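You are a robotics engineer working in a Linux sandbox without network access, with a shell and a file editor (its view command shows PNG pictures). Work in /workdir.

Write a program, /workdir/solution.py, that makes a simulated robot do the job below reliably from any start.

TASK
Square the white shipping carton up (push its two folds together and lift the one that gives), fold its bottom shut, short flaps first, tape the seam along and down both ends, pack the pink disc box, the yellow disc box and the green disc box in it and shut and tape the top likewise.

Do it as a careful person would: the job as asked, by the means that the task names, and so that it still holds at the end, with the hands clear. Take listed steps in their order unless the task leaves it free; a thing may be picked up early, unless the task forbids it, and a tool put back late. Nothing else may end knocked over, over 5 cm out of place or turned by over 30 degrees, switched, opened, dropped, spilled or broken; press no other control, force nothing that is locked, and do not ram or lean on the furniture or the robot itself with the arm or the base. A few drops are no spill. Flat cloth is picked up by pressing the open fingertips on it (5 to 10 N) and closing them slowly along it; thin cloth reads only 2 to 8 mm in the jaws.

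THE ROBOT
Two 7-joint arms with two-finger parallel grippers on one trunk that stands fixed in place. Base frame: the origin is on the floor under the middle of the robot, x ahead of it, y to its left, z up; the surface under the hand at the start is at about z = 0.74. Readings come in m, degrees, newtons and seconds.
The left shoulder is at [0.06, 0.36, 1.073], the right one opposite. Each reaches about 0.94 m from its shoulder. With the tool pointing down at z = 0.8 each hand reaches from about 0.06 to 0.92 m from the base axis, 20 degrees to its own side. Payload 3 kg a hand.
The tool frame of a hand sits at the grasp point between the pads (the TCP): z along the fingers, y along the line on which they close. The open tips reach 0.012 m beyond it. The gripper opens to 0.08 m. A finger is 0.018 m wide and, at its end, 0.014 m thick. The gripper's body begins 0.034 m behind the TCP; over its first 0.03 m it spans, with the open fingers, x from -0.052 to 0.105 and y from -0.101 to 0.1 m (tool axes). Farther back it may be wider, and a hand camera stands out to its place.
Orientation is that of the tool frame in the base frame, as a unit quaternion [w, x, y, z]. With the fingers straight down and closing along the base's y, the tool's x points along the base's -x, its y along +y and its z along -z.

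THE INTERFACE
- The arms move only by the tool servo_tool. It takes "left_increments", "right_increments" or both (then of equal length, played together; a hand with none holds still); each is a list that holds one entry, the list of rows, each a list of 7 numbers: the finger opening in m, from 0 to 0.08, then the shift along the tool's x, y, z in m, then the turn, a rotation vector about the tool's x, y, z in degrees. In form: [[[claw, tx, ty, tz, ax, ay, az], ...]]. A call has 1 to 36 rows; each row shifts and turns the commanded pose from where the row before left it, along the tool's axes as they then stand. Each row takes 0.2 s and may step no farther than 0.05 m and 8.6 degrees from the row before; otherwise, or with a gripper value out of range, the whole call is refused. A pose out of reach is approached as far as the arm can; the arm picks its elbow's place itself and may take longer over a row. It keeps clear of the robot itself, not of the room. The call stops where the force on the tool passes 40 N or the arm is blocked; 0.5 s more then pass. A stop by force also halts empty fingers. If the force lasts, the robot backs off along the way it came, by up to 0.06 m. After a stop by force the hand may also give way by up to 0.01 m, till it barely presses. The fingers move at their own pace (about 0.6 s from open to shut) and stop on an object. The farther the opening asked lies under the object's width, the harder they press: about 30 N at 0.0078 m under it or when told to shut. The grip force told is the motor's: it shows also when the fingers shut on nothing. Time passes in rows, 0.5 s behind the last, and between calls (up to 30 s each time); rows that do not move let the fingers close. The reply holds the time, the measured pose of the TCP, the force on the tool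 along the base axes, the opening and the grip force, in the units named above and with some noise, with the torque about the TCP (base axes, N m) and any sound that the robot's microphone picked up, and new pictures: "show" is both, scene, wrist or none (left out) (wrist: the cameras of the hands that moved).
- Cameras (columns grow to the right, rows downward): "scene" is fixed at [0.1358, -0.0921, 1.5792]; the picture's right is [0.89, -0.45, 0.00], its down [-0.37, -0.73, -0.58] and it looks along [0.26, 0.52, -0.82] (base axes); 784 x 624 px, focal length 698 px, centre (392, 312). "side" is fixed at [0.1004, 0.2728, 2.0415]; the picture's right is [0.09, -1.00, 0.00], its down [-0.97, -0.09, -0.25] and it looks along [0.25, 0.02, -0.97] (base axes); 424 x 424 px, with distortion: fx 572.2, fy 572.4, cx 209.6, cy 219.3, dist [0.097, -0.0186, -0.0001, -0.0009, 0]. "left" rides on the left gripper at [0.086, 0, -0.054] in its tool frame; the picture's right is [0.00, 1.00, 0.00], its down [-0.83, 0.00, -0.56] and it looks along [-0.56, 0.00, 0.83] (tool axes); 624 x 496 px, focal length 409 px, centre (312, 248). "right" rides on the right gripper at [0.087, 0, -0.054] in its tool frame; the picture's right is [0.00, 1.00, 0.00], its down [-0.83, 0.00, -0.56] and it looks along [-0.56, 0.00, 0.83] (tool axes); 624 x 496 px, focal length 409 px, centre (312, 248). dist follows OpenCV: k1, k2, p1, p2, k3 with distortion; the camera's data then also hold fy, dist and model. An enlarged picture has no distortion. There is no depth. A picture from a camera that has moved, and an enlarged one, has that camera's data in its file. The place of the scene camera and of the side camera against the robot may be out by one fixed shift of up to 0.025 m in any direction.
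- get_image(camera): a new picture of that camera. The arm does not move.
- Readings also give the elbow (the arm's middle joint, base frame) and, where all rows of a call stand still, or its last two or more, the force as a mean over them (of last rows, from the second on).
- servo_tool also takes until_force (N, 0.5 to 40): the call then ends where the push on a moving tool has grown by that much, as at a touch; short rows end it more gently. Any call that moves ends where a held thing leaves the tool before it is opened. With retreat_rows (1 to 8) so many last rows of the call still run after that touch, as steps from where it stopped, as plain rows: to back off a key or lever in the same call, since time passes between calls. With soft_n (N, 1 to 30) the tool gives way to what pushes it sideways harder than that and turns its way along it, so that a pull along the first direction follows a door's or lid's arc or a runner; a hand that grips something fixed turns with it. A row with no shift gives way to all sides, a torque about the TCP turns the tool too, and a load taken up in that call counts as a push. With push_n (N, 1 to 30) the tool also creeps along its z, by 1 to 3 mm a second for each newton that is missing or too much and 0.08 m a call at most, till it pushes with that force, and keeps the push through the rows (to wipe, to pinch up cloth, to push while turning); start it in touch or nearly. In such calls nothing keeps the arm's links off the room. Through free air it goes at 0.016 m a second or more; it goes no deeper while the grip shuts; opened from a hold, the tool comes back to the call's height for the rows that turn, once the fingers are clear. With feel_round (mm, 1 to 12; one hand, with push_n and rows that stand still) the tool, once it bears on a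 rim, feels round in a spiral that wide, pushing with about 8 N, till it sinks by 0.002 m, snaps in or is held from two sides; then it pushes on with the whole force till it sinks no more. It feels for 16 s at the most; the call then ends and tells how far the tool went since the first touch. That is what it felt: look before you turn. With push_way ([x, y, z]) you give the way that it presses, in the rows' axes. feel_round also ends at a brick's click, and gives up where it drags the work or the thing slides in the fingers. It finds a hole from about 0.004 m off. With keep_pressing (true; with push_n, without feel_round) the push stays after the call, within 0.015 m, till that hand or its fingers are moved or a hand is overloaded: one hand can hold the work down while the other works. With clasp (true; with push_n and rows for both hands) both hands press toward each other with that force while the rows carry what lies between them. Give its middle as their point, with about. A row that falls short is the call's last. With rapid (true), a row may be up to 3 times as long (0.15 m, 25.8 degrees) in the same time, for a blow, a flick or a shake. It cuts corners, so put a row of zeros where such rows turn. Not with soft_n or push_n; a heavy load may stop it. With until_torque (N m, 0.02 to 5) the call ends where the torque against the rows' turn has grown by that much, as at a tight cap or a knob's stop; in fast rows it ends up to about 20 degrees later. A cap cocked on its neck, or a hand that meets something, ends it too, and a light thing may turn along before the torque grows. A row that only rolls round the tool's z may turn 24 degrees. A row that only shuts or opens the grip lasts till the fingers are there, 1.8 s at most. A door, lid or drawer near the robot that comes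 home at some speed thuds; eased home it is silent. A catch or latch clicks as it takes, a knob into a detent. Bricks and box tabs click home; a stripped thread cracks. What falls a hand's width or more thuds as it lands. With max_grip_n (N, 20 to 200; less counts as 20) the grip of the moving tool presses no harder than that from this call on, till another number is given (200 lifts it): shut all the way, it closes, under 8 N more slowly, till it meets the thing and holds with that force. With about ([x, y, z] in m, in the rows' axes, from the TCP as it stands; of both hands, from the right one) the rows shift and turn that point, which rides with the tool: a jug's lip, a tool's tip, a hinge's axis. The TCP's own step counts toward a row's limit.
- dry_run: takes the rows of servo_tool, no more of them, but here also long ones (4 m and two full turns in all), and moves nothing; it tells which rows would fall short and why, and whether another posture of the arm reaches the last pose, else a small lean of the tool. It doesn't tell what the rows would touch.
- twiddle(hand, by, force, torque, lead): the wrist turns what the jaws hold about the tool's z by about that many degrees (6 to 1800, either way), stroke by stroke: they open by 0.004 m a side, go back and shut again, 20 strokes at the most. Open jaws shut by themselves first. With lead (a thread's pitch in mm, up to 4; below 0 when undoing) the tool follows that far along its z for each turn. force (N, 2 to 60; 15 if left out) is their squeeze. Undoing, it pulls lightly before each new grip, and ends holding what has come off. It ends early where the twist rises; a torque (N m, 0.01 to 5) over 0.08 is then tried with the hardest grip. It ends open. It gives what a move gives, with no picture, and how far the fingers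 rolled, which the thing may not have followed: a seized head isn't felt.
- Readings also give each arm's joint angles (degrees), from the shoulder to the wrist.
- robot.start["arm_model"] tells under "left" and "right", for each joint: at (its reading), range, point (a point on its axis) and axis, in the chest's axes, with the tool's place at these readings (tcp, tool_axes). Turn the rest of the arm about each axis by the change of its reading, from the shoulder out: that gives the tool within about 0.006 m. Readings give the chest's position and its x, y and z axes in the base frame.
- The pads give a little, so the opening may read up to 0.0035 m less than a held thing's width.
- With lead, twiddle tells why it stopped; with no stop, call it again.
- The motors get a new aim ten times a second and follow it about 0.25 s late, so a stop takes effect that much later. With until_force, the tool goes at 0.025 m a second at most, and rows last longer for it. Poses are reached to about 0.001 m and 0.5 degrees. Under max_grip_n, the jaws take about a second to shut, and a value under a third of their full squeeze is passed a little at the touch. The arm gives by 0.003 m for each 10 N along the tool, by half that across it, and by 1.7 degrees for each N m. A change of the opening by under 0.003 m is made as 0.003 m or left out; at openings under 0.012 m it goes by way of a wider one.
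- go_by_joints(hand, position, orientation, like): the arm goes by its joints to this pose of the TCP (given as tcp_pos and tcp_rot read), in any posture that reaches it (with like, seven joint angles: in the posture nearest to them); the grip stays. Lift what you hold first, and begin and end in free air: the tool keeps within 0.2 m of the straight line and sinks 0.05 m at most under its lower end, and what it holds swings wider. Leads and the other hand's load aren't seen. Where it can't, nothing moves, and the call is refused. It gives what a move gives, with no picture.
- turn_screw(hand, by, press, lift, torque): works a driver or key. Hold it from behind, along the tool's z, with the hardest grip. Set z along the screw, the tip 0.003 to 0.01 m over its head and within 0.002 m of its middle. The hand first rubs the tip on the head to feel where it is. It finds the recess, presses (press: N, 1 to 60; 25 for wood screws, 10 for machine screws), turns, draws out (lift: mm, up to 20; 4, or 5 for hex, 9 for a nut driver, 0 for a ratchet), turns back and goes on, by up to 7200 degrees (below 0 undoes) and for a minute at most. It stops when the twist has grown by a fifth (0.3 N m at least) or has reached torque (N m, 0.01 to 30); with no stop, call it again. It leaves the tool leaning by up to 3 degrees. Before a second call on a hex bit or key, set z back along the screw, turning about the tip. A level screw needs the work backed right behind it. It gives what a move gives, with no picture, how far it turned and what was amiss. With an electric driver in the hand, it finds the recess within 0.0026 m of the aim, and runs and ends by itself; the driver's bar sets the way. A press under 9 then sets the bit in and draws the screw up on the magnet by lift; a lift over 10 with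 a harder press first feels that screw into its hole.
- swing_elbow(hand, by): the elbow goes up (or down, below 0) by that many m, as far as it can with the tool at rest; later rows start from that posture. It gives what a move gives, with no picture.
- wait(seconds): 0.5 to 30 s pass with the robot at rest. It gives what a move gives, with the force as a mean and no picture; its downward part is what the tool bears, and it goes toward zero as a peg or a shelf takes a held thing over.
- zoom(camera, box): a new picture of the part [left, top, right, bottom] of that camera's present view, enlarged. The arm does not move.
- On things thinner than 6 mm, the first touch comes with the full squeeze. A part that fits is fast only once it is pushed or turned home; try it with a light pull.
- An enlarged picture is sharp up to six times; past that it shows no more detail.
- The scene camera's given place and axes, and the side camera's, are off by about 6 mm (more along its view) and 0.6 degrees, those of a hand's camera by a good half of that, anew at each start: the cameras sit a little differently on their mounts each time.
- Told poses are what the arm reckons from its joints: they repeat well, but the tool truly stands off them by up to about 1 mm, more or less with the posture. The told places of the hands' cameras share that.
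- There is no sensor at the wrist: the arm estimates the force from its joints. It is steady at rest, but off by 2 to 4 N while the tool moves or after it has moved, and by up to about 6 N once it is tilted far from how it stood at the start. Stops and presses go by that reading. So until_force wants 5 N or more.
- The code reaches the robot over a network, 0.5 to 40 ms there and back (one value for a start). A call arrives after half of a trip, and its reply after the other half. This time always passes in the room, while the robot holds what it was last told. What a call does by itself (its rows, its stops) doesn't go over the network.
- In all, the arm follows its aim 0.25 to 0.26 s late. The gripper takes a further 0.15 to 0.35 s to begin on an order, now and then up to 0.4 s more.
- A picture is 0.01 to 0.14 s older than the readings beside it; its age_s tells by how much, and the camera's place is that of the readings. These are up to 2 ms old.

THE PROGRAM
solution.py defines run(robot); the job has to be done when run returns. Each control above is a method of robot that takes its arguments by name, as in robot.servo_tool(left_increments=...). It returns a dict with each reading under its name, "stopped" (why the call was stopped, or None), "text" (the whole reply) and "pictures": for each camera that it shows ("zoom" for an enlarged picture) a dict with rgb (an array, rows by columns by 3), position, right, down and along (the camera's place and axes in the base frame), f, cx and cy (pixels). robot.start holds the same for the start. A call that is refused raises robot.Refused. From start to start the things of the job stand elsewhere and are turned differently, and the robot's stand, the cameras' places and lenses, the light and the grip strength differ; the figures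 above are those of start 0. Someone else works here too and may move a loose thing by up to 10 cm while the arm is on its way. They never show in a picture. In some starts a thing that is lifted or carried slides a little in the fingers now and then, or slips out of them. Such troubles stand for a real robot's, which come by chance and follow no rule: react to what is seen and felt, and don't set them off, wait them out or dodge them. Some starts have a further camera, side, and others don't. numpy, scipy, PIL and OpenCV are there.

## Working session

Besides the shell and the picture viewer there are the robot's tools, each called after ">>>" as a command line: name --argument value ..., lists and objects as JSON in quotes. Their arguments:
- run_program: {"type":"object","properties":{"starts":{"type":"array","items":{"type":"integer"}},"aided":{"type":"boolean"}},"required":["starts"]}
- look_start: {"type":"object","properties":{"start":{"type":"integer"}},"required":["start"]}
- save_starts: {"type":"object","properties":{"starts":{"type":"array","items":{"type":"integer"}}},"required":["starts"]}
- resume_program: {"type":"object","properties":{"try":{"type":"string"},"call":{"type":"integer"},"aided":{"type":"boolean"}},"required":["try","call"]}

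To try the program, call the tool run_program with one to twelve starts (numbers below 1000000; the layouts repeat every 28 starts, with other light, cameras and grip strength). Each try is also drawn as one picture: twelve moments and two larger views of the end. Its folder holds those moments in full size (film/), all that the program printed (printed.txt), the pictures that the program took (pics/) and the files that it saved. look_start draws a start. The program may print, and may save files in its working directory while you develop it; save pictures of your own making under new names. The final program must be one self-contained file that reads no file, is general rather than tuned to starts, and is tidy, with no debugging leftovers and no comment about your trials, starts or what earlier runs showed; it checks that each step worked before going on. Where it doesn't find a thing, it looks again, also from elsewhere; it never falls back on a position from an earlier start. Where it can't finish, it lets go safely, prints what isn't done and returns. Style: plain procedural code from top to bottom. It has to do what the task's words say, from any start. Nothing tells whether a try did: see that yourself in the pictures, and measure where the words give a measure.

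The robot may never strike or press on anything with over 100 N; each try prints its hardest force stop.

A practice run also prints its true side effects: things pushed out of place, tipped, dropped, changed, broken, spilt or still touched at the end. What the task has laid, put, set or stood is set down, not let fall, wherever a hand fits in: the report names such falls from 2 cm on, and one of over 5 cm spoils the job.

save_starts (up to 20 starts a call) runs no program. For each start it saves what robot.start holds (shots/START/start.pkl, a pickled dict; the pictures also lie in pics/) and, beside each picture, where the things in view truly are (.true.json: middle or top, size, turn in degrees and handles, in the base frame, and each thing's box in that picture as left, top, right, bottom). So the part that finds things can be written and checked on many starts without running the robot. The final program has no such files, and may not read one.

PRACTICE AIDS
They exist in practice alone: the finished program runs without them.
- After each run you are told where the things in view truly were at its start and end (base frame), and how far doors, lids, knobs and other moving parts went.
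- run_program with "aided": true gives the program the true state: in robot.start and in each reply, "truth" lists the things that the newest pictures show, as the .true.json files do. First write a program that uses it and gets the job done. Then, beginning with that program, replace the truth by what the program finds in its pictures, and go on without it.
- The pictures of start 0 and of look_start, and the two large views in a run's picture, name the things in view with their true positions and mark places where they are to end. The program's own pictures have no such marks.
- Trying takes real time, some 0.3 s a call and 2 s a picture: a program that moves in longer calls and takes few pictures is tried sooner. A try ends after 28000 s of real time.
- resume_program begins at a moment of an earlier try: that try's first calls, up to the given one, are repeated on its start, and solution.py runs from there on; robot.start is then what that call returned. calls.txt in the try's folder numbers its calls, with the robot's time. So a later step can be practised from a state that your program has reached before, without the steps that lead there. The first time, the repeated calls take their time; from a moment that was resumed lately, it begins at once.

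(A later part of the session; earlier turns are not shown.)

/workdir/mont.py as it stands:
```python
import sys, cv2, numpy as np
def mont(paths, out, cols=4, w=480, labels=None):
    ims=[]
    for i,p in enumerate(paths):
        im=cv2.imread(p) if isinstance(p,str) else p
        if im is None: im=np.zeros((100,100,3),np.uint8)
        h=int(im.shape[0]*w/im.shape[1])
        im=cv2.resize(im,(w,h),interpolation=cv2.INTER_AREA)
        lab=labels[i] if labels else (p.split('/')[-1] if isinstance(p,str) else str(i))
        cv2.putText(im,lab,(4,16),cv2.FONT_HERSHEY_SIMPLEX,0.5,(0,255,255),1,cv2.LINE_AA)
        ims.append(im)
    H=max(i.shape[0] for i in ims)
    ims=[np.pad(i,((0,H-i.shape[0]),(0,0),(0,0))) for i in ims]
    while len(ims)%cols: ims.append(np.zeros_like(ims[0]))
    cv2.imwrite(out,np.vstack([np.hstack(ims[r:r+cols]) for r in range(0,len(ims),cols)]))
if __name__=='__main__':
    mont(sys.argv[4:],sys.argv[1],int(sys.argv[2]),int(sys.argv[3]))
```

>>> run_program --starts '[0]' --aided true

```text
start 0: the program ran to its end; ended at 23 s after 18 calls; force stops 0; side effects: none; picture: runs/004_start0/film.png
truly, at the start (base frame, m): white shipping carton middle [0.442, 0.258, 0.741], turned -80.0 degrees; disc box middle [0.413, 0.495, 0.778], turned -157.0 degrees; white shipping carton inside top [0.398, 0.251, 0.813], turned -80.0 degrees; disc box middle [0.524, 0.452, 0.778], turned 118.0 degrees; disc box middle [0.592, 0.554, 0.778], turned 82.0 degrees; white shipping carton back wall middle [0.466, 0.12, 0.75], turned to 178.0 degrees (shut 90.0, open 0.0); white shipping carton back top flap middle [0.55, 0.135, 0.75], turned to 0.0 degrees (shut 90.0, open 0.0); red tape gun middle [0.47, -0.081, 0.769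], turned -4.0 degrees; white shipping carton back bottom flap middle [0.382, 0.106, 0.75], turned to 0.0 degrees (shut 90.0, open 0.0); leaflet middle [0.724, 0.256, 0.873], turned -87.0 degrees; white shipping carton front top flap middle [0.526, 0.273, 0.741], turned to 0.0 degrees (shut 90.0, open 0.0); white shipping carton left wall middle [0.437, 0.288, 0.747], turned to 2.0 degrees (shut 90.0, open 0.0); white shipping carton left top flap middle [0.517, 0.302, 0.747], turned to 0.0 degrees (shut 90.0, open 0.0); white shipping carton front bottom flap middle [0.358, 0.244, 0.741], turned to 0.0 degrees (shut 90.0, open 0.0); white shipping carton left bottom flap middle [0.356, 0.274, 0.747], turned to 0.0 degrees (shut 90.0, open 0.0)
truly, at the end (base frame, m): white shipping carton middle [0.442, 0.258, 0.741], turned -80.0 degrees; disc box middle [0.413, 0.495, 0.778], turned -157.0 degrees; white shipping carton inside top [0.398, 0.251, 0.813], turned -80.0 degrees; disc box middle [0.524, 0.452, 0.778], turned 118.0 degrees; disc box middle [0.592, 0.554, 0.778], turned 82.0 degrees; red tape gun middle [0.307, -0.111, 0.784], turned 17.0 degrees; white shipping carton back wall middle [0.466, 0.12, 0.75], turned to 178.0 degrees (shut 90.0, open 0.0); white shipping carton left wall middle [0.437, 0.288, 0.747], turned to 2.0 degrees (shut 90.0, open 0.0); white shipping carton front bottom flap middle [0.358, 0.244, 0.741], turned to 0.0 degrees (shut 90.0, open 0.0); white shipping carton back bottom flap middle [0.382, 0.106, 0.75], turned to 0.0 degrees (shut 90.0, open 0.0); white shipping carton left bottom flap middle [0.356, 0.274, 0.747], turned to 0.0 degrees (shut 90.0, open 0.0); white shipping carton right wall middle [0.471, 0.091,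 0.744], turned to 2.0 degrees (shut 90.0, open 0.0); white shipping carton front top flap middle [0.526, 0.273, 0.741], turned to 0.0 degrees (shut 90.0, open 0.0); white shipping carton back top flap middle [0.55, 0.135, 0.75], turned to 0.0 degrees (shut 90.0, open 0.0); white shipping carton left top flap middle [0.517, 0.302, 0.747], turned to 0.0 degrees (shut 90.0, open 0.0); white shipping carton right bottom flap middle [0.39, 0.077, 0.744], turned to -0.0 degrees (shut 90.0, open 0.0)
truly, parts that move: white shipping carton back wall turns from 90 (shut) to 0 (open) degrees: 178 at the start, 178 to 178 on the way, 178 at the end; white shipping carton back top flap turns from 90 (shut) to 0 (open) degrees: 0 at the start, 0 to 0 on the way, 0 at the end; white shipping carton back bottom flap turns from 90 (shut) to 0 (open) degrees: 0 at the start, 0 to 0 on the way, 0 at the end; white shipping carton front top flap turns from 90 (shut) to 0 (open) degrees: 0 at the start, 0 to 0 on the way, 0 at the end; white shipping carton left wall turns from 90 (shut) to 0 (open) degrees: 2 at the start, 2 to 2 on the way, 2 at the end; white shipping carton left top flap turns from 90 (shut) to 0 (open) degrees: 0 at the start, 0 to 0 on the way, 0 at the end; white shipping carton front bottom flap turns from 90 (shut) to 0 (open) degrees: 0 at the start, 0 to 0 on the way, 0 at the end; white shipping carton left bottom flap turns from 90 (shut) to 0 (open) degrees: 0 at the start, 0 to 0 on the way, 0 at the end
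 -0.483]
left_ft_force: [-0.6, -0.8, -0.3]
left_torque: [-0.08, -0.06, -0.02]
left_gripper_width: 0.0801
left_finger_force: 0.1
left_joint angles: [-10.9, 3.1, 5.1, 150.8, 82.9, 88.3, 25.5]
left_elbow: [0.159, 0.372, 1.3841]
right_tcp_pos: [0.3446, -0.0959, 0.9508]
right_tcp_rot: [0.002, -0.204, 0.979, 0.001]
right_ft_force: [-0.2, 1.3, -0.5]
right_torque: [-0.3, -0.17, 0.12]
right_gripper_width: 0.0
right_finger_force: 21.1
right_joint angles: [33.3, -16.5, 10.2, 156.5, 4.5, 39.6, 16.1]
right_elbow: [0.0421, -0.354, 1.399]
left joints allow a turn about the tool's z of: [230.0, -90.0]
chest position: [-0.0005, -0.0001, 1.0731]
chest axes: [[1.0, 0.0, 0.0003], [0.0, 1.0, 0.0002], [-0.0003, -0.0002, 1.0]]
time_s: 20.5
left_tcp_pos: [0.4393, 0.2021, 0.9186]
left_tcp_rot: [0.608, 0.362, -0.361, 0.608]
left_ft_force: [-1.5, -1.2, -1.6]
left_torque: [-0.53, -0.34, 0.01]
left_gripper_width: 0.0801
left_finger_force: 0.1
left_joint angles: [-18.4, 38.2, 7.7, 137.1, 80.4, 114.8, 6.6]
left_elbow: [0.31, 0.4308, 1.2711]
right_tcp_pos: [0.3446, -0.0959, 0.9508]
right_tcp_rot: [0.002, -0.204, 0.979, 0.001]
right_ft_force: [-0.3, 2.8, -0.2]
right_torque: [-0.52, -0.17, 0.09]
right_gripper_width: 0.0
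right_finger_force: 20.9
right_joint angles: [33.3, -16.5, 10.2, 156.5, 4.5, 39.6, 16.1]
right_elbow: [0.0421, -0.354, 1.399]
left joints allow a turn about the tool's z of: [210.0, -110.0]
chest position: [-0.0004, -0.0001, 1.0731]
chest axes: [[1.0, 0.0, 0.0002], [0.0, 1.0, 0.0002], [-0.0002, -0.0002, 1.0]]
time_s: 22.9
left_tcp_pos: [0.4387, 0.1998, 0.9193]
left_tcp_rot: [0.611, 0.359, -0.36, 0.606]
left_ft_force: [-0.8, -2.5, -1.8]
left_torque: [-0.26, -0.31, 0.12]
left_gripper_width: 0.0801
left_finger_force: 0.0
left_joint angles: [-46.2, 45.3, 33.2, 137.9, 71.0, 98.0, 10.3]
left_elbow: [0.2819, 0.5259, 1.2461]
right_tcp_pos: [0.3447, -0.0956, 0.9507]
right_tcp_rot: [0.002, -0.203, 0.979, 0.001]
right_ft_force: [0.9, 1.6, -0.6]
right_torque: [-0.4, 0.0, 0.12]
right_gripper_width: 0.0
right_finger_force: 21.6
right_joint angles: [33.3, -16.5, 10.2, 156.4, 4.5, 39.7, 16.2]
right_elbow: [0.0421, -0.354, 1.399]
left joints allow a turn about the tool's z of: [250.0, -110.0]
the left forearm leant on something, up to 58 N
chest position: [-0.0002, -0.0001, 1.0731]
chest axes: [[1.0, 0.0, 0.0], [0.0, 1.0, 0.0002], [0.0, -0.0002, 1.0]]
stops so far: 1
stopped in row 1 (left hand): the arm was blocked (forearm on something outside); the commanded pose is now the measured one
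```

```bash
cd /workdir; R=runs/004_start0; grep -E "time_s|right_tcp_pos|right_grip|right_fing|stopped|slip|leant|right_ft|gun|right_torq|heard|sound" $R/printed.txt | cut -c1-300 | head -50; python3 mont.py v/a.png 3 640 $R/nose_top.png $R/gun_all.png $R/held.png $R/film/05*.png $R/film/07*.png $R/film/11*.png
```

```text
time_s: 9.0
right_tcp_pos: [0.3759, -0.093, 0.769]
right_ft_force: [0.9, 0.2, -0.7]
right_torque: [-0.47, -0.27, -0.01]
right_gripper_width: 0.022
right_finger_force: 30.0
time_s: 11.3
right_tcp_pos: [0.3769, -0.0921, 0.9505]
right_ft_force: [-0.2, 1.3, -5.4]
right_torque: [-0.4, 0.14, 0.13]
right_gripper_width: 0.022
right_finger_force: 29.6
time_s: 12.9
right_tcp_pos: [0.3771, -0.0922, 0.9504]
right_ft_force: [-0.1, 1.2, -5.4]
right_torque: [-0.46, 0.15, 0.16]
right_gripper_width: 0.022
right_finger_force: 30.5
time_s: 14.0
right_tcp_pos: [0.3447, -0.0959, 0.9507]
right_ft_force: [1.2, 1.6, -1.7]
right_torque: [-0.23, -0.11, 0.08]
right_gripper_width: 0.0
right_finger_force: 20.8
stopped in row 4 (right hand): the held thing left the tool; the commanded pose is now the measured one
[{'name': 'red tape gun', 'centre': [0.308, -0.111, 0.785], 'size': [0.307, 0.125, 0.058], 'yaw': 17.0, 'tilt': 90, 'foot_top_z': [0.661, 0.909], 'handles': [[0.221, -0.137, 0.759]]}]
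time_s: 17.0
right_tcp_pos: [0.3448, -0.0956, 0.9507]
right_ft_force: [0.4, -0.1, 0.1]
right_torque: [-0.14, -0.09, 0.06]
right_gripper_width: 0.0
right_finger_force: 20.8
time_s: 19.0
right_tcp_pos: [0.3446, -0.0959, 0.9508]
right_ft_force: [-0.2, 1.3, -0.5]
right_torque: [-0.3, -0.17, 0.12]
right_gripper_width: 0.0
right_finger_force: 21.1
time_s: 20.5
right_tcp_pos: [0.3446, -0.0959, 0.9508]
right_ft_force: [-0.3, 2.8, -0.2]
right_torque: [-0.52, -0.17, 0.09]
right_gripper_width: 0.0
right_finger_force: 20.9
time_s: 22.9
right_tcp_pos: [0.3447, -0.0956, 0.9507]
right_ft_force: [0.9, 1.6, -0.6]
right_torque: [-0.4, 0.0, 0.12]
right_gripper_width: 0.0
right_finger_force: 21.6
```

View /workdir/v/a.png

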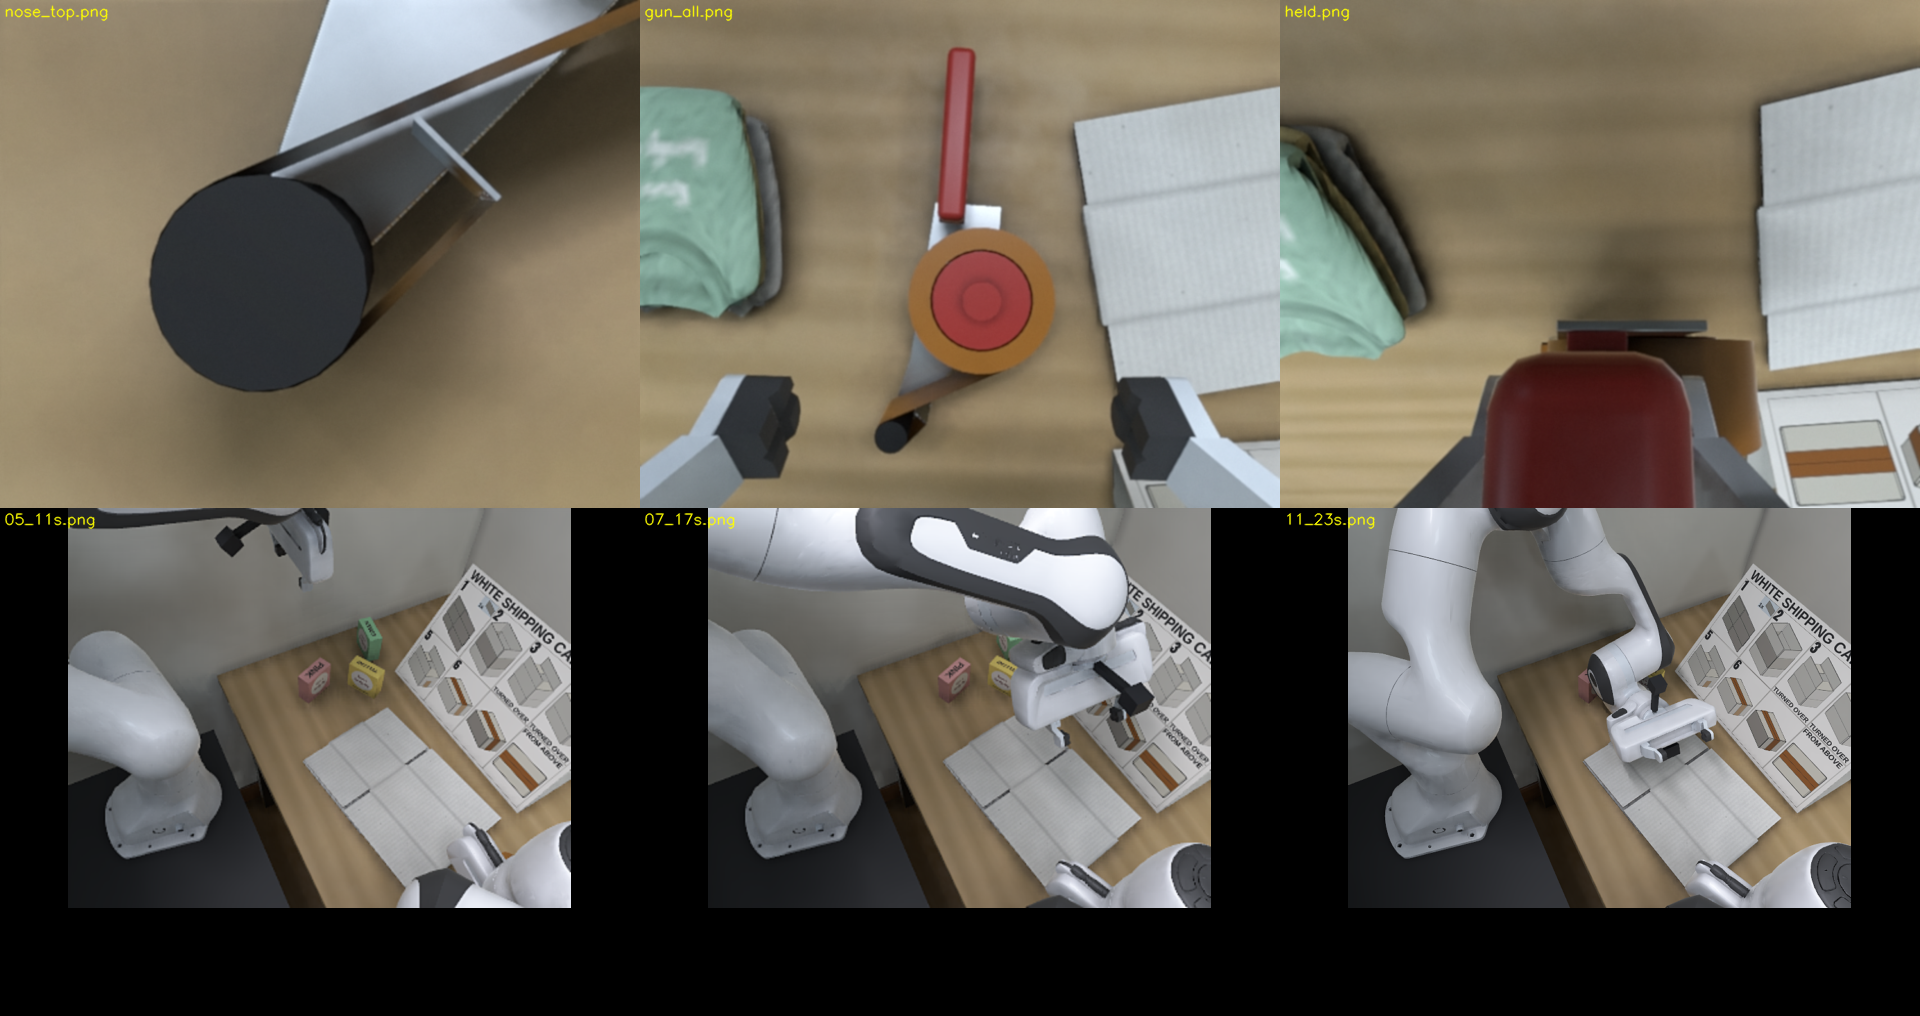

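```bash
cd /workdir; python3 -c "
from mont import mont
mont([f'shots/{i}/pics/000_side.png' for i in range(28)],'v/a.png',7,280,[str(i) for i in range(28)])
"; python3 - <<'EOF'
import pickle
for i in range(28):
    d=pickle.load(open(f'shots/{i}/start.pkl','rb'))
    s=d['pictures']['scene']; t=d['pictures']['side']
    print(i,s['position'],s['along'],s['f'],s['rgb'].shape,'|',t['position'],t['f'], d['pictures']['left']['f'], d['pictures']['right']['f'], d['arm_model']['left']['point'][0], d['chest position'][2])
EOF
```

```text
0 [ 0.1358 -0.0921  1.5792] [ 0.2605  0.5154 -0.8164] 697.7 (624, 784, 3) | [0.1004 0.2728 2.0415] 572.2 408.6 408.6 [0.06, 0.36, 0.0] 1.0731
1 [ 0.9921 -0.066   1.5162] [-0.4325  0.4528 -0.7797] 589.8 (624, 784, 3) | [0.3914 0.4486 1.7096] 572.2 408.6 408.6 [0.06, 0.36, 0.0] 1.0732
2 [ 0.3396 -0.4266  1.3447] [ 0.2785  0.725  -0.6299] 676.0 (624, 784, 3) | [ 0.972  -0.6913  1.5322] 572.2 408.6 408.6 [0.06, 0.36, 0.0] 1.073
3 [ 0.8629 -0.3597  1.3453] [-0.3883  0.6906 -0.6102] 677.8 (624, 784, 3) | [-0.4686 -1.3314  1.9874] 572.2 408.6 408.6 [0.06, 0.36, 0.0] 1.073
4 [ 0.9154 -0.2046  1.4744] [-0.3794  0.5359 -0.7542] 663.4 (624, 784, 3) | [-0.2114 -1.0685  2.3185] 572.2 408.6 408.6 [0.06, 0.36, 0.0] 1.073
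5 [ 0.8272 -0.1823  1.4426] [-0.3685  0.5928 -0.7161] 737.1 (624, 784, 3) | [ 0.3168 -0.5392  1.669 ] 572.2 408.6 408.6 [0.06, 0.36, 0.0] 1.073
6 [ 0.889  -0.0095  1.5566] [-0.3847  0.3734 -0.8442] 720.0 (624, 784, 3) | [0.186  0.0603 2.0056] 572.2 408.6 408.6 [0.06, 0.36, 0.0] 1.0731
7 [ 0.4439 -0.4474  1.3515] [ 0.022   0.7846 -0.6197] 768.1 (624, 784, 3) | [-0.0622 -0.9787  1.7525] 572.2 408.6 408.6 [0.06, 0.36, 0.0] 1.0731
8 [ 0.8074 -0.733   1.5444] [-0.1529  0.5602 -0.8141] 637.8 (624, 784, 3) | [ 0.5587 -0.1371  1.7255] 422.2 408.6 408.6 [0.06, 0.36, 0.0] 1.073
9 [ 0.8378 -0.1351  1.5796] [-0.2304  0.4671 -0.8537] 675.3 (624, 784, 3) | [ 0.1858 -0.344   1.8615] 572.2 408.6 408.6 [0.06, 0.36, 0.0] 1.0732
10 [ 0.8643 -0.2849  1.5621] [-0.2966  0.504  -0.8112] 597.0 (624, 784, 3) | [-0.0497 -0.6457  2.1286] 572.2 408.6 408.6 [0.06, 0.36, 0.0] 1.0731
11 [ 0.7886 -0.6017  1.7381] [-0.1395  0.657  -0.7408] 857.2 (624, 784, 3) | [ 0.1035 -0.6372  1.6635] 572.2 408.6 408.6 [0.06, 0.36, 0.0] 1.0731
12 [ 0.3341 -0.4235  1.4573] [ 0.4105  0.619  -0.6695] 857.2 (624, 784, 3) | [ 1.0139 -0.2325  1.5214] 372.6 408.6 408.6 [0.06, 0.36, 0.0] 1.0729
13 [ 0.5461 -0.3214  1.5243] [ 0.0977  0.5867 -0.8039] 800.5 (624, 784, 3) | [0.3475 0.2762 1.7164] 438.2 408.6 408.6 [0.06, 0.36, 0.0] 1.0732
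14 [ 0.8572 -0.2515  1.4658] [-0.2712  0.5931 -0.7581] 678.5 (624, 784, 3) | [0.4143 0.3147 1.7172] 485.8 408.6 408.6 [0.06, 0.36, 0.0] 1.0731
15 [ 0.8239 -0.1799  1.5865] [-0.2834  0.4655 -0.8385] 609.6 (624, 784, 3) | [0.3625 0.2023 1.7582] 409.2 408.6 408.6 [0.06, 0.36, 0.0] 1.073
16 [ 0.9551 -0.1758  1.5301] [-0.3507  0.4968 -0.7939] 600.1 (624, 784, 3) | [0.3318 0.165  1.6734] 497.8 408.6 408.6 [0.06, 0.36, 0.0] 1.0729
17 [ 0.2576 -0.7008  1.6362] [ 0.287   0.7021 -0.6516] 857.2 (624, 784, 3) | [ 0.066  -1.3377  2.2488] 572.2 408.6 408.6 [0.06, 0.36, 0.0] 1.0733
18 [ 0.3854 -0.5203  1.3207] [ 0.1423  0.812  -0.566 ] 683.0 (624, 784, 3) | [ 0.2957 -1.1102  1.7827] 572.2 408.6 408.6 [0.06, 0.36, 0.0] 1.0732
19 [ 0.3811 -0.3142  1.5563] [ 0.365   0.5723 -0.7343] 857.2 (624, 784, 3) | [ 0.6801 -0.8215  2.1082] 572.2 408.6 408.6 [0.06, 0.36, 0.0] 1.0733
20 [ 0.6395 -0.3642  1.4716] [-0.0008  0.6916 -0.7223] 733.8 (624, 784, 3) | [0.3801 0.419  1.7123] 363.2 408.6 408.6 [0.06, 0.36, 0.0] 1.073
21 [ 0.5092 -0.3805  1.5645] [ 0.1195  0.562  -0.8184] 857.2 (624, 784, 3) | [ 2.2470e-01 -1.1000e-03  2.0978e+00] 566.3 408.6 408.6 [0.06, 0.36, 0.0] 1.0729
22 [ 0.3697 -0.4524  1.4224] [ 0.1973  0.7383 -0.6449] 719.4 (624, 784, 3) | [ 0.9538 -0.4676  1.7886] 572.2 408.6 408.6 [0.06, 0.36, 0.0] 1.0729
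23 [ 0.4906 -0.3985  1.4618] [ 0.0954  0.6888 -0.7186] 677.3 (624, 784, 3) | [ 0.9767 -0.3321  1.8703] 572.2 408.6 408.6 [0.06, 0.36, 0.0] 1.073
24 [ 0.2766 -0.6997  1.6394] [ 0.2683  0.7272 -0.6318] 857.2 (624, 784, 3) | [ 0.0411 -1.3737  2.1873] 572.2 408.6 408.6 [0.06, 0.36, 0.0] 1.073
25 [ 0.5779 -0.8745  1.4147] [ 0.1612  0.7056 -0.69  ] 683.4 (624, 784, 3) | [-0.3363 -0.9487  1.8662] 572.2 408.6 408.6 [0.06, 0.36, 0.0] 1.0731
26 [ 0.807  -0.239   1.5078] [-0.2568  0.5812 -0.7722] 637.6 (624, 784, 3) | [0.3583 0.3685 1.7211] 572.2 408.6 408.6 [0.06, 0.36, 0.0] 1.0731
27 [ 0.7176 -0.0813  1.5469] [-0.2729  0.4996 -0.8221] 649.4 (624, 784, 3) | [0.1723 0.0962 1.6612] 376.1 408.6 408.6 [0.06, 0.36, 0.0] 1.073
```

View /workdir/v/a.png

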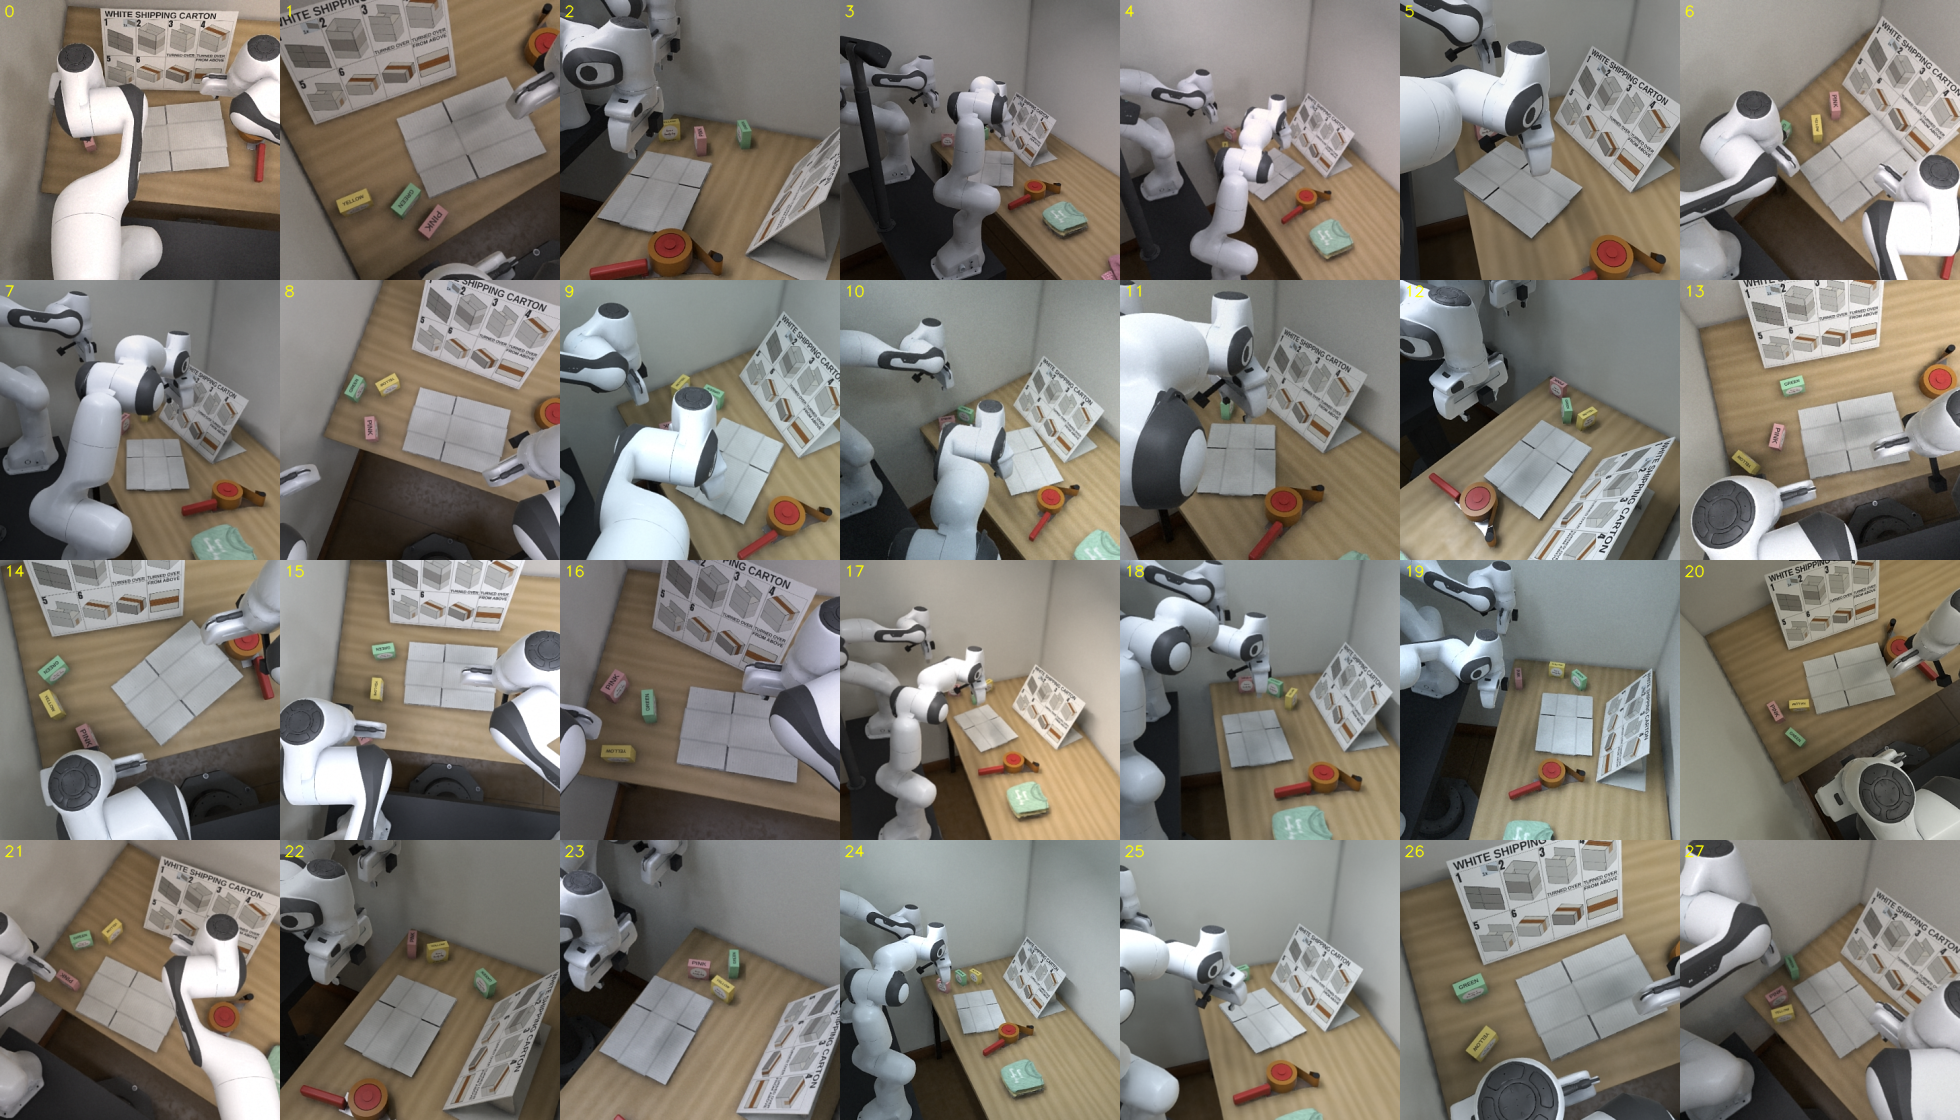

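```bash
cd /workdir; cat > src/lib0.py <<'EOF'
import numpy as np, cv2, pickle
from scipy.spatial.transform import Rotation as Rot

S = {}
X, Y, Z = np.eye(3)
def Rq(q): return Rot.from_quat([q[1], q[2], q[3], q[0]]).as_matrix()
def qR(R):
    x, y, z, w = Rot.from_matrix(R).as_quat(); return [float(w), float(x), float(y), float(z)]
def rot(axis, deg):
    a = np.array(axis, float); return Rot.from_rotvec(a / np.linalg.norm(a) * np.radians(deg)).as_matrix()
def unit(v):
    v = np.array(v, float); return v / np.linalg.norm(v)
def frame(z, y=None, x=None):
    z = unit(z)
    if y is not None:
        y = np.array(y, float); y = unit(y - z * (y @ z)); x = np.cross(y, z)
    else:
        x = np.array(x, float); x = unit(x - z * (x @ z)); y = np.cross(z, x)
    return np.column_stack([x, y, z])
def sin(d): return np.sin(np.radians(d))
def cos(d): return np.cos(np.radians(d))
DOWN = frame([0, 0, -1], [0, 1, 0])
def init(robot):
    S['robot'] = robot; S['last'] = robot.start; S['n'] = 0
    for h in ('left', 'right'):
        S[h] = [np.array(robot.start[h + '_tcp_pos']), Rq(robot.start[h + '_tcp_rot']), min(0.08, robot.start[h + '_gripper_width'])]
        if robot.start[h + '_finger_force'] > 10: S[h][2] = 0.0
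def meas(h):
    r = S['last']; return np.array(r[h + '_tcp_pos']), Rq(r[h + '_tcp_rot'])
def sync(h):
    S[h][0], S[h][1] = meas(h)
def go(left=None, right=None, step=0.04, turn=8.0, hold=0, tag='', **kw):
    """left/right: a waypoint (p,R[,g]) or list of them"""
    paths = {h: (w if isinstance(w, list) else [w]) for h, w in (('left', left), ('right', right)) if w is not None}
    m = max(len(w) for w in paths.values())
    cur = {h: list(S[h]) for h in paths}; rows = {h: [] for h in paths}; poses = {h: [] for h in paths}
    for k in range(m):
        seg = {}; n = 1
        for h, w in paths.items():
            wp = w[min(k, len(w) - 1)]; p0, R0, g0 = cur[h]
            p = p0 if wp[0] is None else np.array(wp[0], float); R = R0 if wp[1] is None else wp[1]; g = wp[2] if len(wp) > 2 else g0
            rv = Rot.from_matrix(R0.T @ R).as_rotvec()
            n = int(max(n, np.ceil(np.linalg.norm(p - p0) / step - 1e-6), np.ceil(np.degrees(np.linalg.norm(rv)) / turn - 1e-6)))
            seg[h] = (p0, R0, p, rv, g); cur[h] = [p, R, g]
        for h, (p0, R0, p, rv, g) in seg.items():
            pa, Ra = p0, R0
            for i in range(1, n + 1):
                pb = p0 + (p - p0) * i / n; Rb = R0 @ Rot.from_rotvec(rv * i / n).as_matrix()
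                rows[h].append([float(v) for v in (g, *(Ra.T @ (pb - pa)), *np.degrees(Rot.from_matrix(Ra.T @ Rb).as_rotvec()))]); pa, Ra = pb, Rb
                poses[h].append([pb, Rb, g])
    for h in paths:
        for _ in range(hold): rows[h].append([float(cur[h][2])] + [0.0] * 6); poses[h].append(poses[h][-1])
    N = len(next(iter(rows.values())))
    show = kw.pop('show', None)
    for k in range(0, N, 36):
        a = dict(kw)
        if show and k + 36 >= N: a['show'] = show
        r = S['robot'].servo_tool(**{h + '_increments': [rows[h][k:k + 36]] for h in paths}, **a); S['last'] = r
        for h in paths: S[h] = list(poses[h][min(k + 35, N - 1)])
        if r['stopped'] or 'commanded pose' in r['text'] or 'push_n' in kw or 'soft_n' in kw:
            for h in paths: sync(h)
            if r['stopped']: break
    report(tag, paths)
    return r
KNOWN = ('time_s', 'left_', 'right_', 'chest', 'left joints allow', 'right joints allow', 'stops so far')
def report(tag, hands):
    r = S['last']; s = '[%s] t=%.1f' % (tag, r['time_s'])
    for h in hands:
        e = (meas(h)[0] - S[h][0]) * 1000
        s += ' | %s p=%s e=%s F=%s T=%s g=%.4f/%.0f' % (h[0].upper(), np.round(meas(h)[0], 3).tolist(), np.round(e, 1).tolist(), r[h + '_ft_force'], r[h + '_torque'], r[h + '_gripper_width'], r[h + '_finger_force'])
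        if S.get('joints'): s += ' q=%s' % np.round(r[h + '_joint angles']).astype(int).tolist()
    print(s)
    for l in r['text'].split('\n'):
        if not l.startswith(KNOWN): print('     !!', l)
def save(name, pic):
    cv2.imwrite(name + '.png', pic['rgb'][:, :, ::-1]); pickle.dump(pic, open(name + '.pkl', 'wb'))
def truth(r=None):
    r = r or S['last']; T = {}
    for t in r.get('truth') or []: T[t['name'].replace('white shipping carton', 'C').strip()] = t
    return T
def snap(tag='', cam='scene', full=False):
    r = S['robot'].get_image(camera=cam); T = truth(r); S['n'] += 1
    save('s%02d_%s' % (S['n'], tag), r['pictures'][cam])
    s = '   <%s>' % tag
    for k, t in T.items():
        if 'now' in t: s += ' %s=%.0f' % (''.join(w[0] for w in k.split()[1:]), t['now'])
    for k, t in T.items():
        if 'now' not in t and k not in ('disc box', 'leaflet'): s += ' | %s %s yaw %s tilt %s %s' % (k, t.get('centre', t.get('top')), t.get('yaw'), t.get('tilt'), t.get('foot_top_z', ''))
    print(s)
    if full: print(r.get('truth'))
    return T
CAM_P = np.array([0.0865, 0, -0.054])
CAM_R = np.column_stack([[0, 1, 0], [-0.828, 0, -0.5607], [-0.5607, 0, 0.828]])
def cam_pose(eye, target, right):
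    Rc = frame(np.array(target, float) - eye, x=right); R = Rc @ CAM_R.T
    return np.array(eye) - R @ CAM_P, R
def zoom_at(h, P, half, name):
    p, R = meas(h); d = (R @ CAM_R).T @ (np.array(P) - p - R @ CAM_P)
    u, v = 312 + 409 * d[0] / d[2], 248 + 409 * d[1] / d[2]
    r = S['robot'].zoom(camera=h, box=[max(0, int(u - half)), max(0, int(v - half * .8)), min(624, int(u + half)), min(496, int(v + half * .8))]); save(name, r['pictures']['zoom'])
def tipat(P, R, g=None, off=(0, 0, 0.012)):
    p = np.array(P, float) - R @ np.array(off)
    return (p, R) if g is None else (p, R, g)
EOF
cat > mk.sh <<'EOF'
#!/bin/bash
cat src/lib0.py "$@" > solution.py
EOF
cat > show.sh <<'EOF'
#!/bin/bash
# show.sh [cols] [w] : montage of the s*.png of the newest run
R=$(ls -d runs/* | tail -1); python3 mont.py v/a.png ${1:-4} ${2:-480} $R/s[0-9]*.png; cut -c1-${3:-330} $R/printed.txt
EOF
chmod +x mk.sh show.sh
cat > src/e1.py <<'EOF'
def run(robot):
    init(robot); S['joints']=1
    C = np.array([0.57,0.19,0.74]); u = -Y; w = X
    RL = frame(-Z*cos(15) + u*sin(15), x=-u); RR = frame(-Z*cos(15) - u*sin(15), x=u)
    PL = C - 0.1*u; PR = C + 0.24*u
    go((PL - 0.01*u + 0.2*Z, RL, 0.04), (PR + 0.015*u + 0.2*Z, RR, 0.04))
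    go(tipat(PL - 0.013*u + 0.004*Z, RL), tipat(PR + 0.02*u + 0.004*Z, RR), tag='down')
    snap('down')
    def arc(th): return tipat(C + u*(0.1+0.14*cos(th)+0.009) + Z*(0.14*sin(th)-0.002 if th>3 else 0.004), RR)
    go(right=arc(0), step=0.004, tag='touch'); snap('touch')
    for a,b in ((3,15),(15,30),(30,50),(50,70)):
        go(right=[arc(t) for t in np.linspace(a,b,8)], tag='arc%d'%b); snap('a%d'%b)
    p=S['right'][0]
    go(right=(p+0.06*u+0.02*Z,RR), step=0.01); snap('rel')
    robot.wait(seconds=10); snap('rel10')
EOF
./mk.sh src/e1.py
```

```text
(no output)
```

>>> run_program --starts '[22]' --aided true

```text
start 22: the program ran to its end; ended at 27 s after 17 calls; force stops 1, the hardest at 40 N; side effects: none; picture: runs/005_start22/film.png
truly, at the start (base frame, m): white shipping carton middle [0.57, 0.19, 0.741], turned -90.0 degrees; disc box middle [0.439, 0.422, 0.778], turned 115.0 degrees; white shipping carton inside top [0.525, 0.19, 0.813], turned -90.0 degrees; disc box middle [0.542, 0.429, 0.778], turned 42.0 degrees; disc box middle [0.754, 0.37, 0.778], turned 150.0 degrees; white shipping carton back bottom flap middle [0.485, 0.05, 0.75], turned to 0.0 degrees (shut 90.0, open 0.0); white shipping carton right bottom flap middle [0.488, 0.02, 0.744], turned to -0.0 degrees (shut 90.0, open 0.0); white shipping carton back wall middle [0.57, 0.05, 0.75], turned to 178.0 degrees (shut 90.0, open 0.0); white shipping carton right wall middle [0.57, 0.02, 0.744], turned to 2.0 degrees (shut 90.0, open 0.0); white shipping carton back top flap middle [0.655, 0.05, 0.75], turned to 0.0 degrees (shut 90.0, open 0.0); white shipping carton right top flap middle [0.652, 0.02, 0.744], turned to -0.0 degrees (shut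 90.0, open 0.0); red tape gun middle [0.589, -0.186, 0.769], turned 10.0 degrees; white shipping carton front bottom flap middle [0.485, 0.19, 0.741], turned to 0.0 degrees (shut 90.0, open 0.0); white shipping carton left bottom flap middle [0.488, 0.22, 0.747], turned to 0.0 degrees (shut 90.0, open 0.0); white shipping carton left wall middle [0.57, 0.22, 0.747], turned to 2.0 degrees (shut 90.0, open 0.0); white shipping carton front top flap middle [0.655, 0.19, 0.741], turned to 0.0 degrees (shut 90.0, open 0.0)
truly, at the end (base frame, m): white shipping carton middle [0.57, 0.19, 0.741], turned -90.0 degrees; disc box middle [0.439, 0.422, 0.778], turned 115.0 degrees; white shipping carton inside top [0.525, 0.19, 0.813], turned -90.0 degrees; disc box middle [0.539, 0.434, 0.778], turned 44.0 degrees; disc box middle [0.754, 0.37, 0.778], turned 150.0 degrees; white shipping carton left wall middle [0.57, 0.22, 0.747], turned to 2.0 degrees (shut 90.0, open 0.0); white shipping carton left top flap middle [0.652, 0.22, 0.747], turned to 0.0 degrees (shut 90.0, open 0.0); white shipping carton left bottom flap middle [0.488, 0.22, 0.747], turned to 0.0 degrees (shut 90.0, open 0.0); white shipping carton front top flap middle [0.655, 0.19, 0.741], turned to 0.0 degrees (shut 90.0, open 0.0); white shipping carton front bottom flap middle [0.485, 0.19, 0.741], turned to 0.0 degrees (shut 90.0, open 0.0); white shipping carton right wall middle [0.57, 0.02, 0.744], turned to 2.0 degrees (shut 90.0, open 0.0); white shipping carton back wall middle [0.57, 0.05, 0.75], turned to 178.0 degrees (shut 90.0, open 0.0); white shipping carton right bottom flap middle [0.488, 0.02, 0.744], turned to -0.0 degrees (shut 90.0, open 0.0); white shipping carton right top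 flap middle [0.652, 0.02, 0.744], turned to -0.0 degrees (shut 90.0, open 0.0); white shipping carton back bottom flap middle [0.485, 0.05, 0.75], turned to 0.0 degrees (shut 90.0, open 0.0); white shipping carton back top flap middle [0.655, 0.05, 0.75], turned to 0.0 degrees (shut 90.0, open 0.0)
truly, parts that move: white shipping carton back bottom flap turns from 90 (shut) to 0 (open) degrees: 0 at the start, 0 to 0 on the way, 0 at the end; white shipping carton right bottom flap turns from 90 (shut) to 0 (open) degrees: -0 at the start, -0 to -0 on the way, -0 at the end; white shipping carton back wall turns from 90 (shut) to 0 (open) degrees: 178 at the start, 178 to 178 on the way, 178 at the end; white shipping carton right wall turns from 90 (shut) to 0 (open) degrees: 2 at the start, 2 to 2 on the way, 2 at the end; white shipping carton back top flap turns from 90 (shut) to 0 (open) degrees: 0 at the start, 0 to 0 on the way, 0 at the end; white shipping carton right top flap turns from 90 (shut) to 0 (open) degrees: -0 at the start, -0 to -0 on the way, -0 at the end; white shipping carton front bottom flap turns from 90 (shut) to 0 (open) degrees: 0 at the start, 0 to 0 on the way, 0 at the end; white shipping carton left bottom flap turns from 90 (shut) to 0 (open) degrees: 0 at the start, 0 to 0 on the way, 0 at the end
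rbf=-0 ftf=0 fbf=0 btf=0 | C [0.57, 0.19, 0.741] yaw -90.0 tilt 0 [0.74, 0.743] | C inside [0.525, 0.19, 0.813] yaw -90.0 tilt None  | red tape gun [0.587, -0.192, 0.769] yaw 11.0 tilt 0 [0.74, 0.798]
[touch] t=6.2 | R p=[0.571, -0.064, 0.766] e=[1.0, -1.4, 10.3] F=[-5.1, -4.0, 22.4] T=[-2.18, -0.1, -0.62] g=0.0400/0 q=[24, 36, 6, 120, 21, 19, -80]
   <touch> rw=2 lw=2 bw=178 rtf=-0 rbf=-0 ltf=0 lbf=0 btf=0 bbf=0 ftf=0 | C [0.57, 0.19, 0.741] yaw -90.0 tilt 0 [0.74, 0.743] | C inside [0.525, 0.19, 0.813] yaw -90.0 tilt None  | red tape gun [0.587, -0.185, 0.772] yaw 10.0 tilt 9 [0.734, 0.81]
[arc15] t=8.4 | R p=[0.57, -0.056, 0.786] e=[-0.2, 0.9, -0.2] F=[-0.9, -0.8, -0.4] T=[0.01, 0.06, -0.03] g=0.0400/0 q=[20, 34, 10, 120, 23, 21, -84]
   <a15> rw=2 lw=2 bw=178 ltf=0 rbf=-0 rtf=-0 lbf=0 bbf=0 btf=0 ftf=0 | C [0.57, 0.19, 0.741] yaw -90.0 tilt 0 [0.74, 0.743] | C inside [0.525, 0.19, 0.813] yaw -90.0 tilt None  | red tape gun [0.589, -0.191, 0.769] yaw 10.0 tilt 0 [0.74, 0.798]
[arc30] t=10.6 | R p=[0.57, -0.043, 0.82] e=[-0.2, 0.4, 0.6] F=[-0.2, -1.5, -0.8] T=[0.22, 0.09, 0.11] g=0.0400/0 q=[22, 30, 9, 120, 22, 24, -80]
   <a30> lw=2 rw=2 bw=178 ltf=0 lbf=0 rbf=-0 rtf=-0 bbf=0 btf=0 ftf=0 fbf=0 | C [0.57, 0.19, 0.741] yaw -90.0 tilt 0 [0.74, 0.743] | C inside [0.525, 0.19, 0.813] yaw -90.0 tilt None 
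[arc50] t=12.8 | R p=[0.57, -0.012, 0.857] e=[-0.3, 0.2, 0.4] F=[-2.1, -1.0, -0.2] T=[-0.13, -0.11, -0.08] g=0.0400/0 q=[25, 27, 9, 118, 19, 28, -75]
   <a50> lw=2 rw=2 ltf=0 lbf=0 bw=178 rbf=-0 rtf=-0 ftf=0 fbf=0 bbf=0 btf=0 | C [0.57, 0.19, 0.741] yaw -90.0 tilt 0 [0.74, 0.743] | C inside [0.525, 0.19, 0.813] yaw -90.0 tilt None 
[arc70] t=14.9 | R p=[0.57, 0.029, 0.882] e=[0.2, -0.6, 0.8] F=[1.2, -1.1, 0.6] T=[-0.04, 0.29, 0.08] g=0.0400/0 q=[28, 27, 8, 113, 17, 32, -69]
   <a70> lw=2 ltf=0 lbf=0 bw=178 rw=2 ftf=0 fbf=0 btf=0 bbf=0 rtf=-0 rbf=-0 | C [0.57, 0.19, 0.741] yaw -90.0 tilt 0 [0.74, 0.743] | C inside [0.525, 0.19, 0.813] yaw -90.0 tilt None 
[] t=16.9 | R p=[0.57, -0.029, 0.901] e=[-0.4, 0.8, -0.0] F=[-0.5, -0.6, -0.1] T=[0.09, 0.08, 0.06] g=0.0400/0 q=[23, 21, 9, 120, 19, 33, -75]
   <rel> lw=2 ltf=0 lbf=0 ftf=0 fbf=0 rw=2 bw=178 rbf=-0 rtf=-0 bbf=0 btf=0 | C [0.57, 0.19, 0.741] yaw -90.0 tilt 0 [0.74, 0.743] | C inside [0.525, 0.19, 0.813] yaw -90.0 tilt None 
   <rel10> lw=2 ltf=0 lbf=0 ftf=0 fbf=0 rw=2 bw=178 rbf=-0 rtf=-0 bbf=0 btf=0 | C [0.57, 0.19, 0.741] yaw -90.0 tilt 0 [0.74, 0.743] | C inside [0.525, 0.19, 0.813] yaw -90.0 tilt None
```

```bash
cd /workdir; ./show.sh
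```

```text
[] t=3.0 | L p=[0.57, 0.3, 0.94] e=[-0.5, -0.0, 0.4] F=[0.6, -0.3, -0.1] T=[-0.02, 0.01, 0.1] g=0.0400/0 q=[40, 6, -37, 133, 28, 44, -107] | R p=[0.57, -0.065, 0.94] e=[-0.4, 0.2, 0.1] F=[-0.6, -2.0, 1.2] T=[0.06, 0.19, 0.14] g=0.0400/0 q=[20, 14, 8, 123, 19, 37, -77]
[down] t=4.7 | L p=[0.57, 0.306, 0.77] e=[0.0, 0.0, 0.0] F=[1.5, -0.8, 0.5] T=[0.01, 0.19, -0.03] g=0.0400/0 q=[30, 32, -24, 128, 56, 33, -131] | R p=[0.571, -0.073, 0.77] e=[0.0, 0.0, 0.0] F=[0.8, -2.0, 3.0] T=[-0.26, 0.35, 0.26] g=0.0400/0 q=[19, 35, 10, 121, 24, 19, -85]
     !! stopped in row 5 (right hand): the force on the tool passed its limit at 40 N (the readings are from after the stop); the commanded pose is now the measured one
   <down> lw=2 rw=2 ltf=0 lbf=0 bw=178 rtf=-0 rbf=-0 ftf=0 fbf=0 btf=0 | C [0.57, 0.19, 0.741] yaw -90.0 tilt 0 [0.74, 0.743] | C inside [0.525, 0.19, 0.813] yaw -90.0 tilt None  | red tape gun [0.587, -0.192, 0.769] yaw 11.0 tilt 0 [0.74, 0.798]
[touch] t=6.2 | R p=[0.571, -0.064, 0.766] e=[1.0, -1.4, 10.3] F=[-5.1, -4.0, 22.4] T=[-2.18, -0.1, -0.62] g=0.0400/0 q=[24, 36, 6, 120, 21, 19, -80]
   <touch> rw=2 lw=2 bw=178 rtf=-0 rbf=-0 ltf=0 lbf=0 btf=0 bbf=0 ftf=0 | C [0.57, 0.19, 0.741] yaw -90.0 tilt 0 [0.74, 0.743] | C inside [0.525, 0.19, 0.813] yaw -90.0 tilt None  | red tape gun [0.587, -0.185, 0.772] yaw 10.0 tilt 9 [0.734, 0.81]
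[arc15] t=8.4 | R p=[0.57, -0.056, 0.786] e=[-0.2, 0.9, -0.2] F=[-0.9, -0.8, -0.4] T=[0.01, 0.06, -0.03] g=0.0400/0 q=[20, 34, 10, 120, 23, 21, -84]
   <a15> rw=2 lw=2 bw=178 ltf=0 rbf=-0 rtf=-0 lbf=0 bbf=0 btf=0 ftf=0 | C [0.57, 0.19, 0.741] yaw -90.0 tilt 0 [0.74, 0.743] | C inside [0.525, 0.19, 0.813] yaw -90.0 tilt None  | red tape gun [0.589, -0.191, 0.769] yaw 10.0 tilt 0 [0.74, 0.798]
[arc30] t=10.6 | R p=[0.57, -0.043, 0.82] e=[-0.2, 0.4, 0.6] F=[-0.2, -1.5, -0.8] T=[0.22, 0.09, 0.11] g=0.0400/0 q=[22, 30, 9, 120, 22, 24, -80]
   <a30> lw=2 rw=2 bw=178 ltf=0 lbf=0 rbf=-0 rtf=-0 bbf=0 btf=0 ftf=0 fbf=0 | C [0.57, 0.19, 0.741] yaw -90.0 tilt 0 [0.74, 0.743] | C inside [0.525, 0.19, 0.813] yaw -90.0 tilt None 
[arc50] t=12.8 | R p=[0.57, -0.012, 0.857] e=[-0.3, 0.2, 0.4] F=[-2.1, -1.0, -0.2] T=[-0.13, -0.11, -0.08] g=0.0400/0 q=[25, 27, 9, 118, 19, 28, -75]
   <a50> lw=2 rw=2 ltf=0 lbf=0 bw=178 rbf=-0 rtf=-0 ftf=0 fbf=0 bbf=0 btf=0 | C [0.57, 0.19, 0.741] yaw -90.0 tilt 0 [0.74, 0.743] | C inside [0.525, 0.19, 0.813] yaw -90.0 tilt None 
[arc70] t=14.9 | R p=[0.57, 0.029, 0.882] e=[0.2, -0.6, 0.8] F=[1.2, -1.1, 0.6] T=[-0.04, 0.29, 0.08] g=0.0400/0 q=[28, 27, 8, 113, 17, 32, -69]
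   <a70> lw=2 ltf=0 lbf=0 bw=178 rw=2 ftf=0 fbf=0 btf=0 bbf=0 rtf=-0 rbf=-0 | C [0.57, 0.19, 0.741] yaw -90.0 tilt 0 [0.74, 0.743] | C inside [0.525, 0.19, 0.813] yaw -90.0 tilt None 
[] t=16.9 | R p=[0.57, -0.029, 0.901] e=[-0.4, 0.8, -0.0] F=[-0.5, -0.6, -0.1] T=[0.09, 0.08, 0.06] g=0.0400/0 q=[23, 21, 9, 120, 19, 33, -75]
   <rel> lw=2 ltf=0 lbf=0 ftf=0 fbf=0 rw=2 bw=178 rbf=-0 rtf=-0 bbf=0 btf=0 | C [0.57, 0.19, 0.741] yaw -90.0 tilt 0 [0.74, 0.743] | C inside [0.525, 0.19, 0.813] yaw -90.0 tilt None 
   <rel10> lw=2 ltf=0 lbf=0 ftf=0 fbf=0 rw=2 bw=178 rbf=-0 rtf=-0 bbf=0 btf=0 | C [0.57, 0.19, 0.741] yaw -90.0 tilt 0 [0.74, 0.743] | C inside [0.525, 0.19, 0.813] yaw -90.0 tilt None 
```

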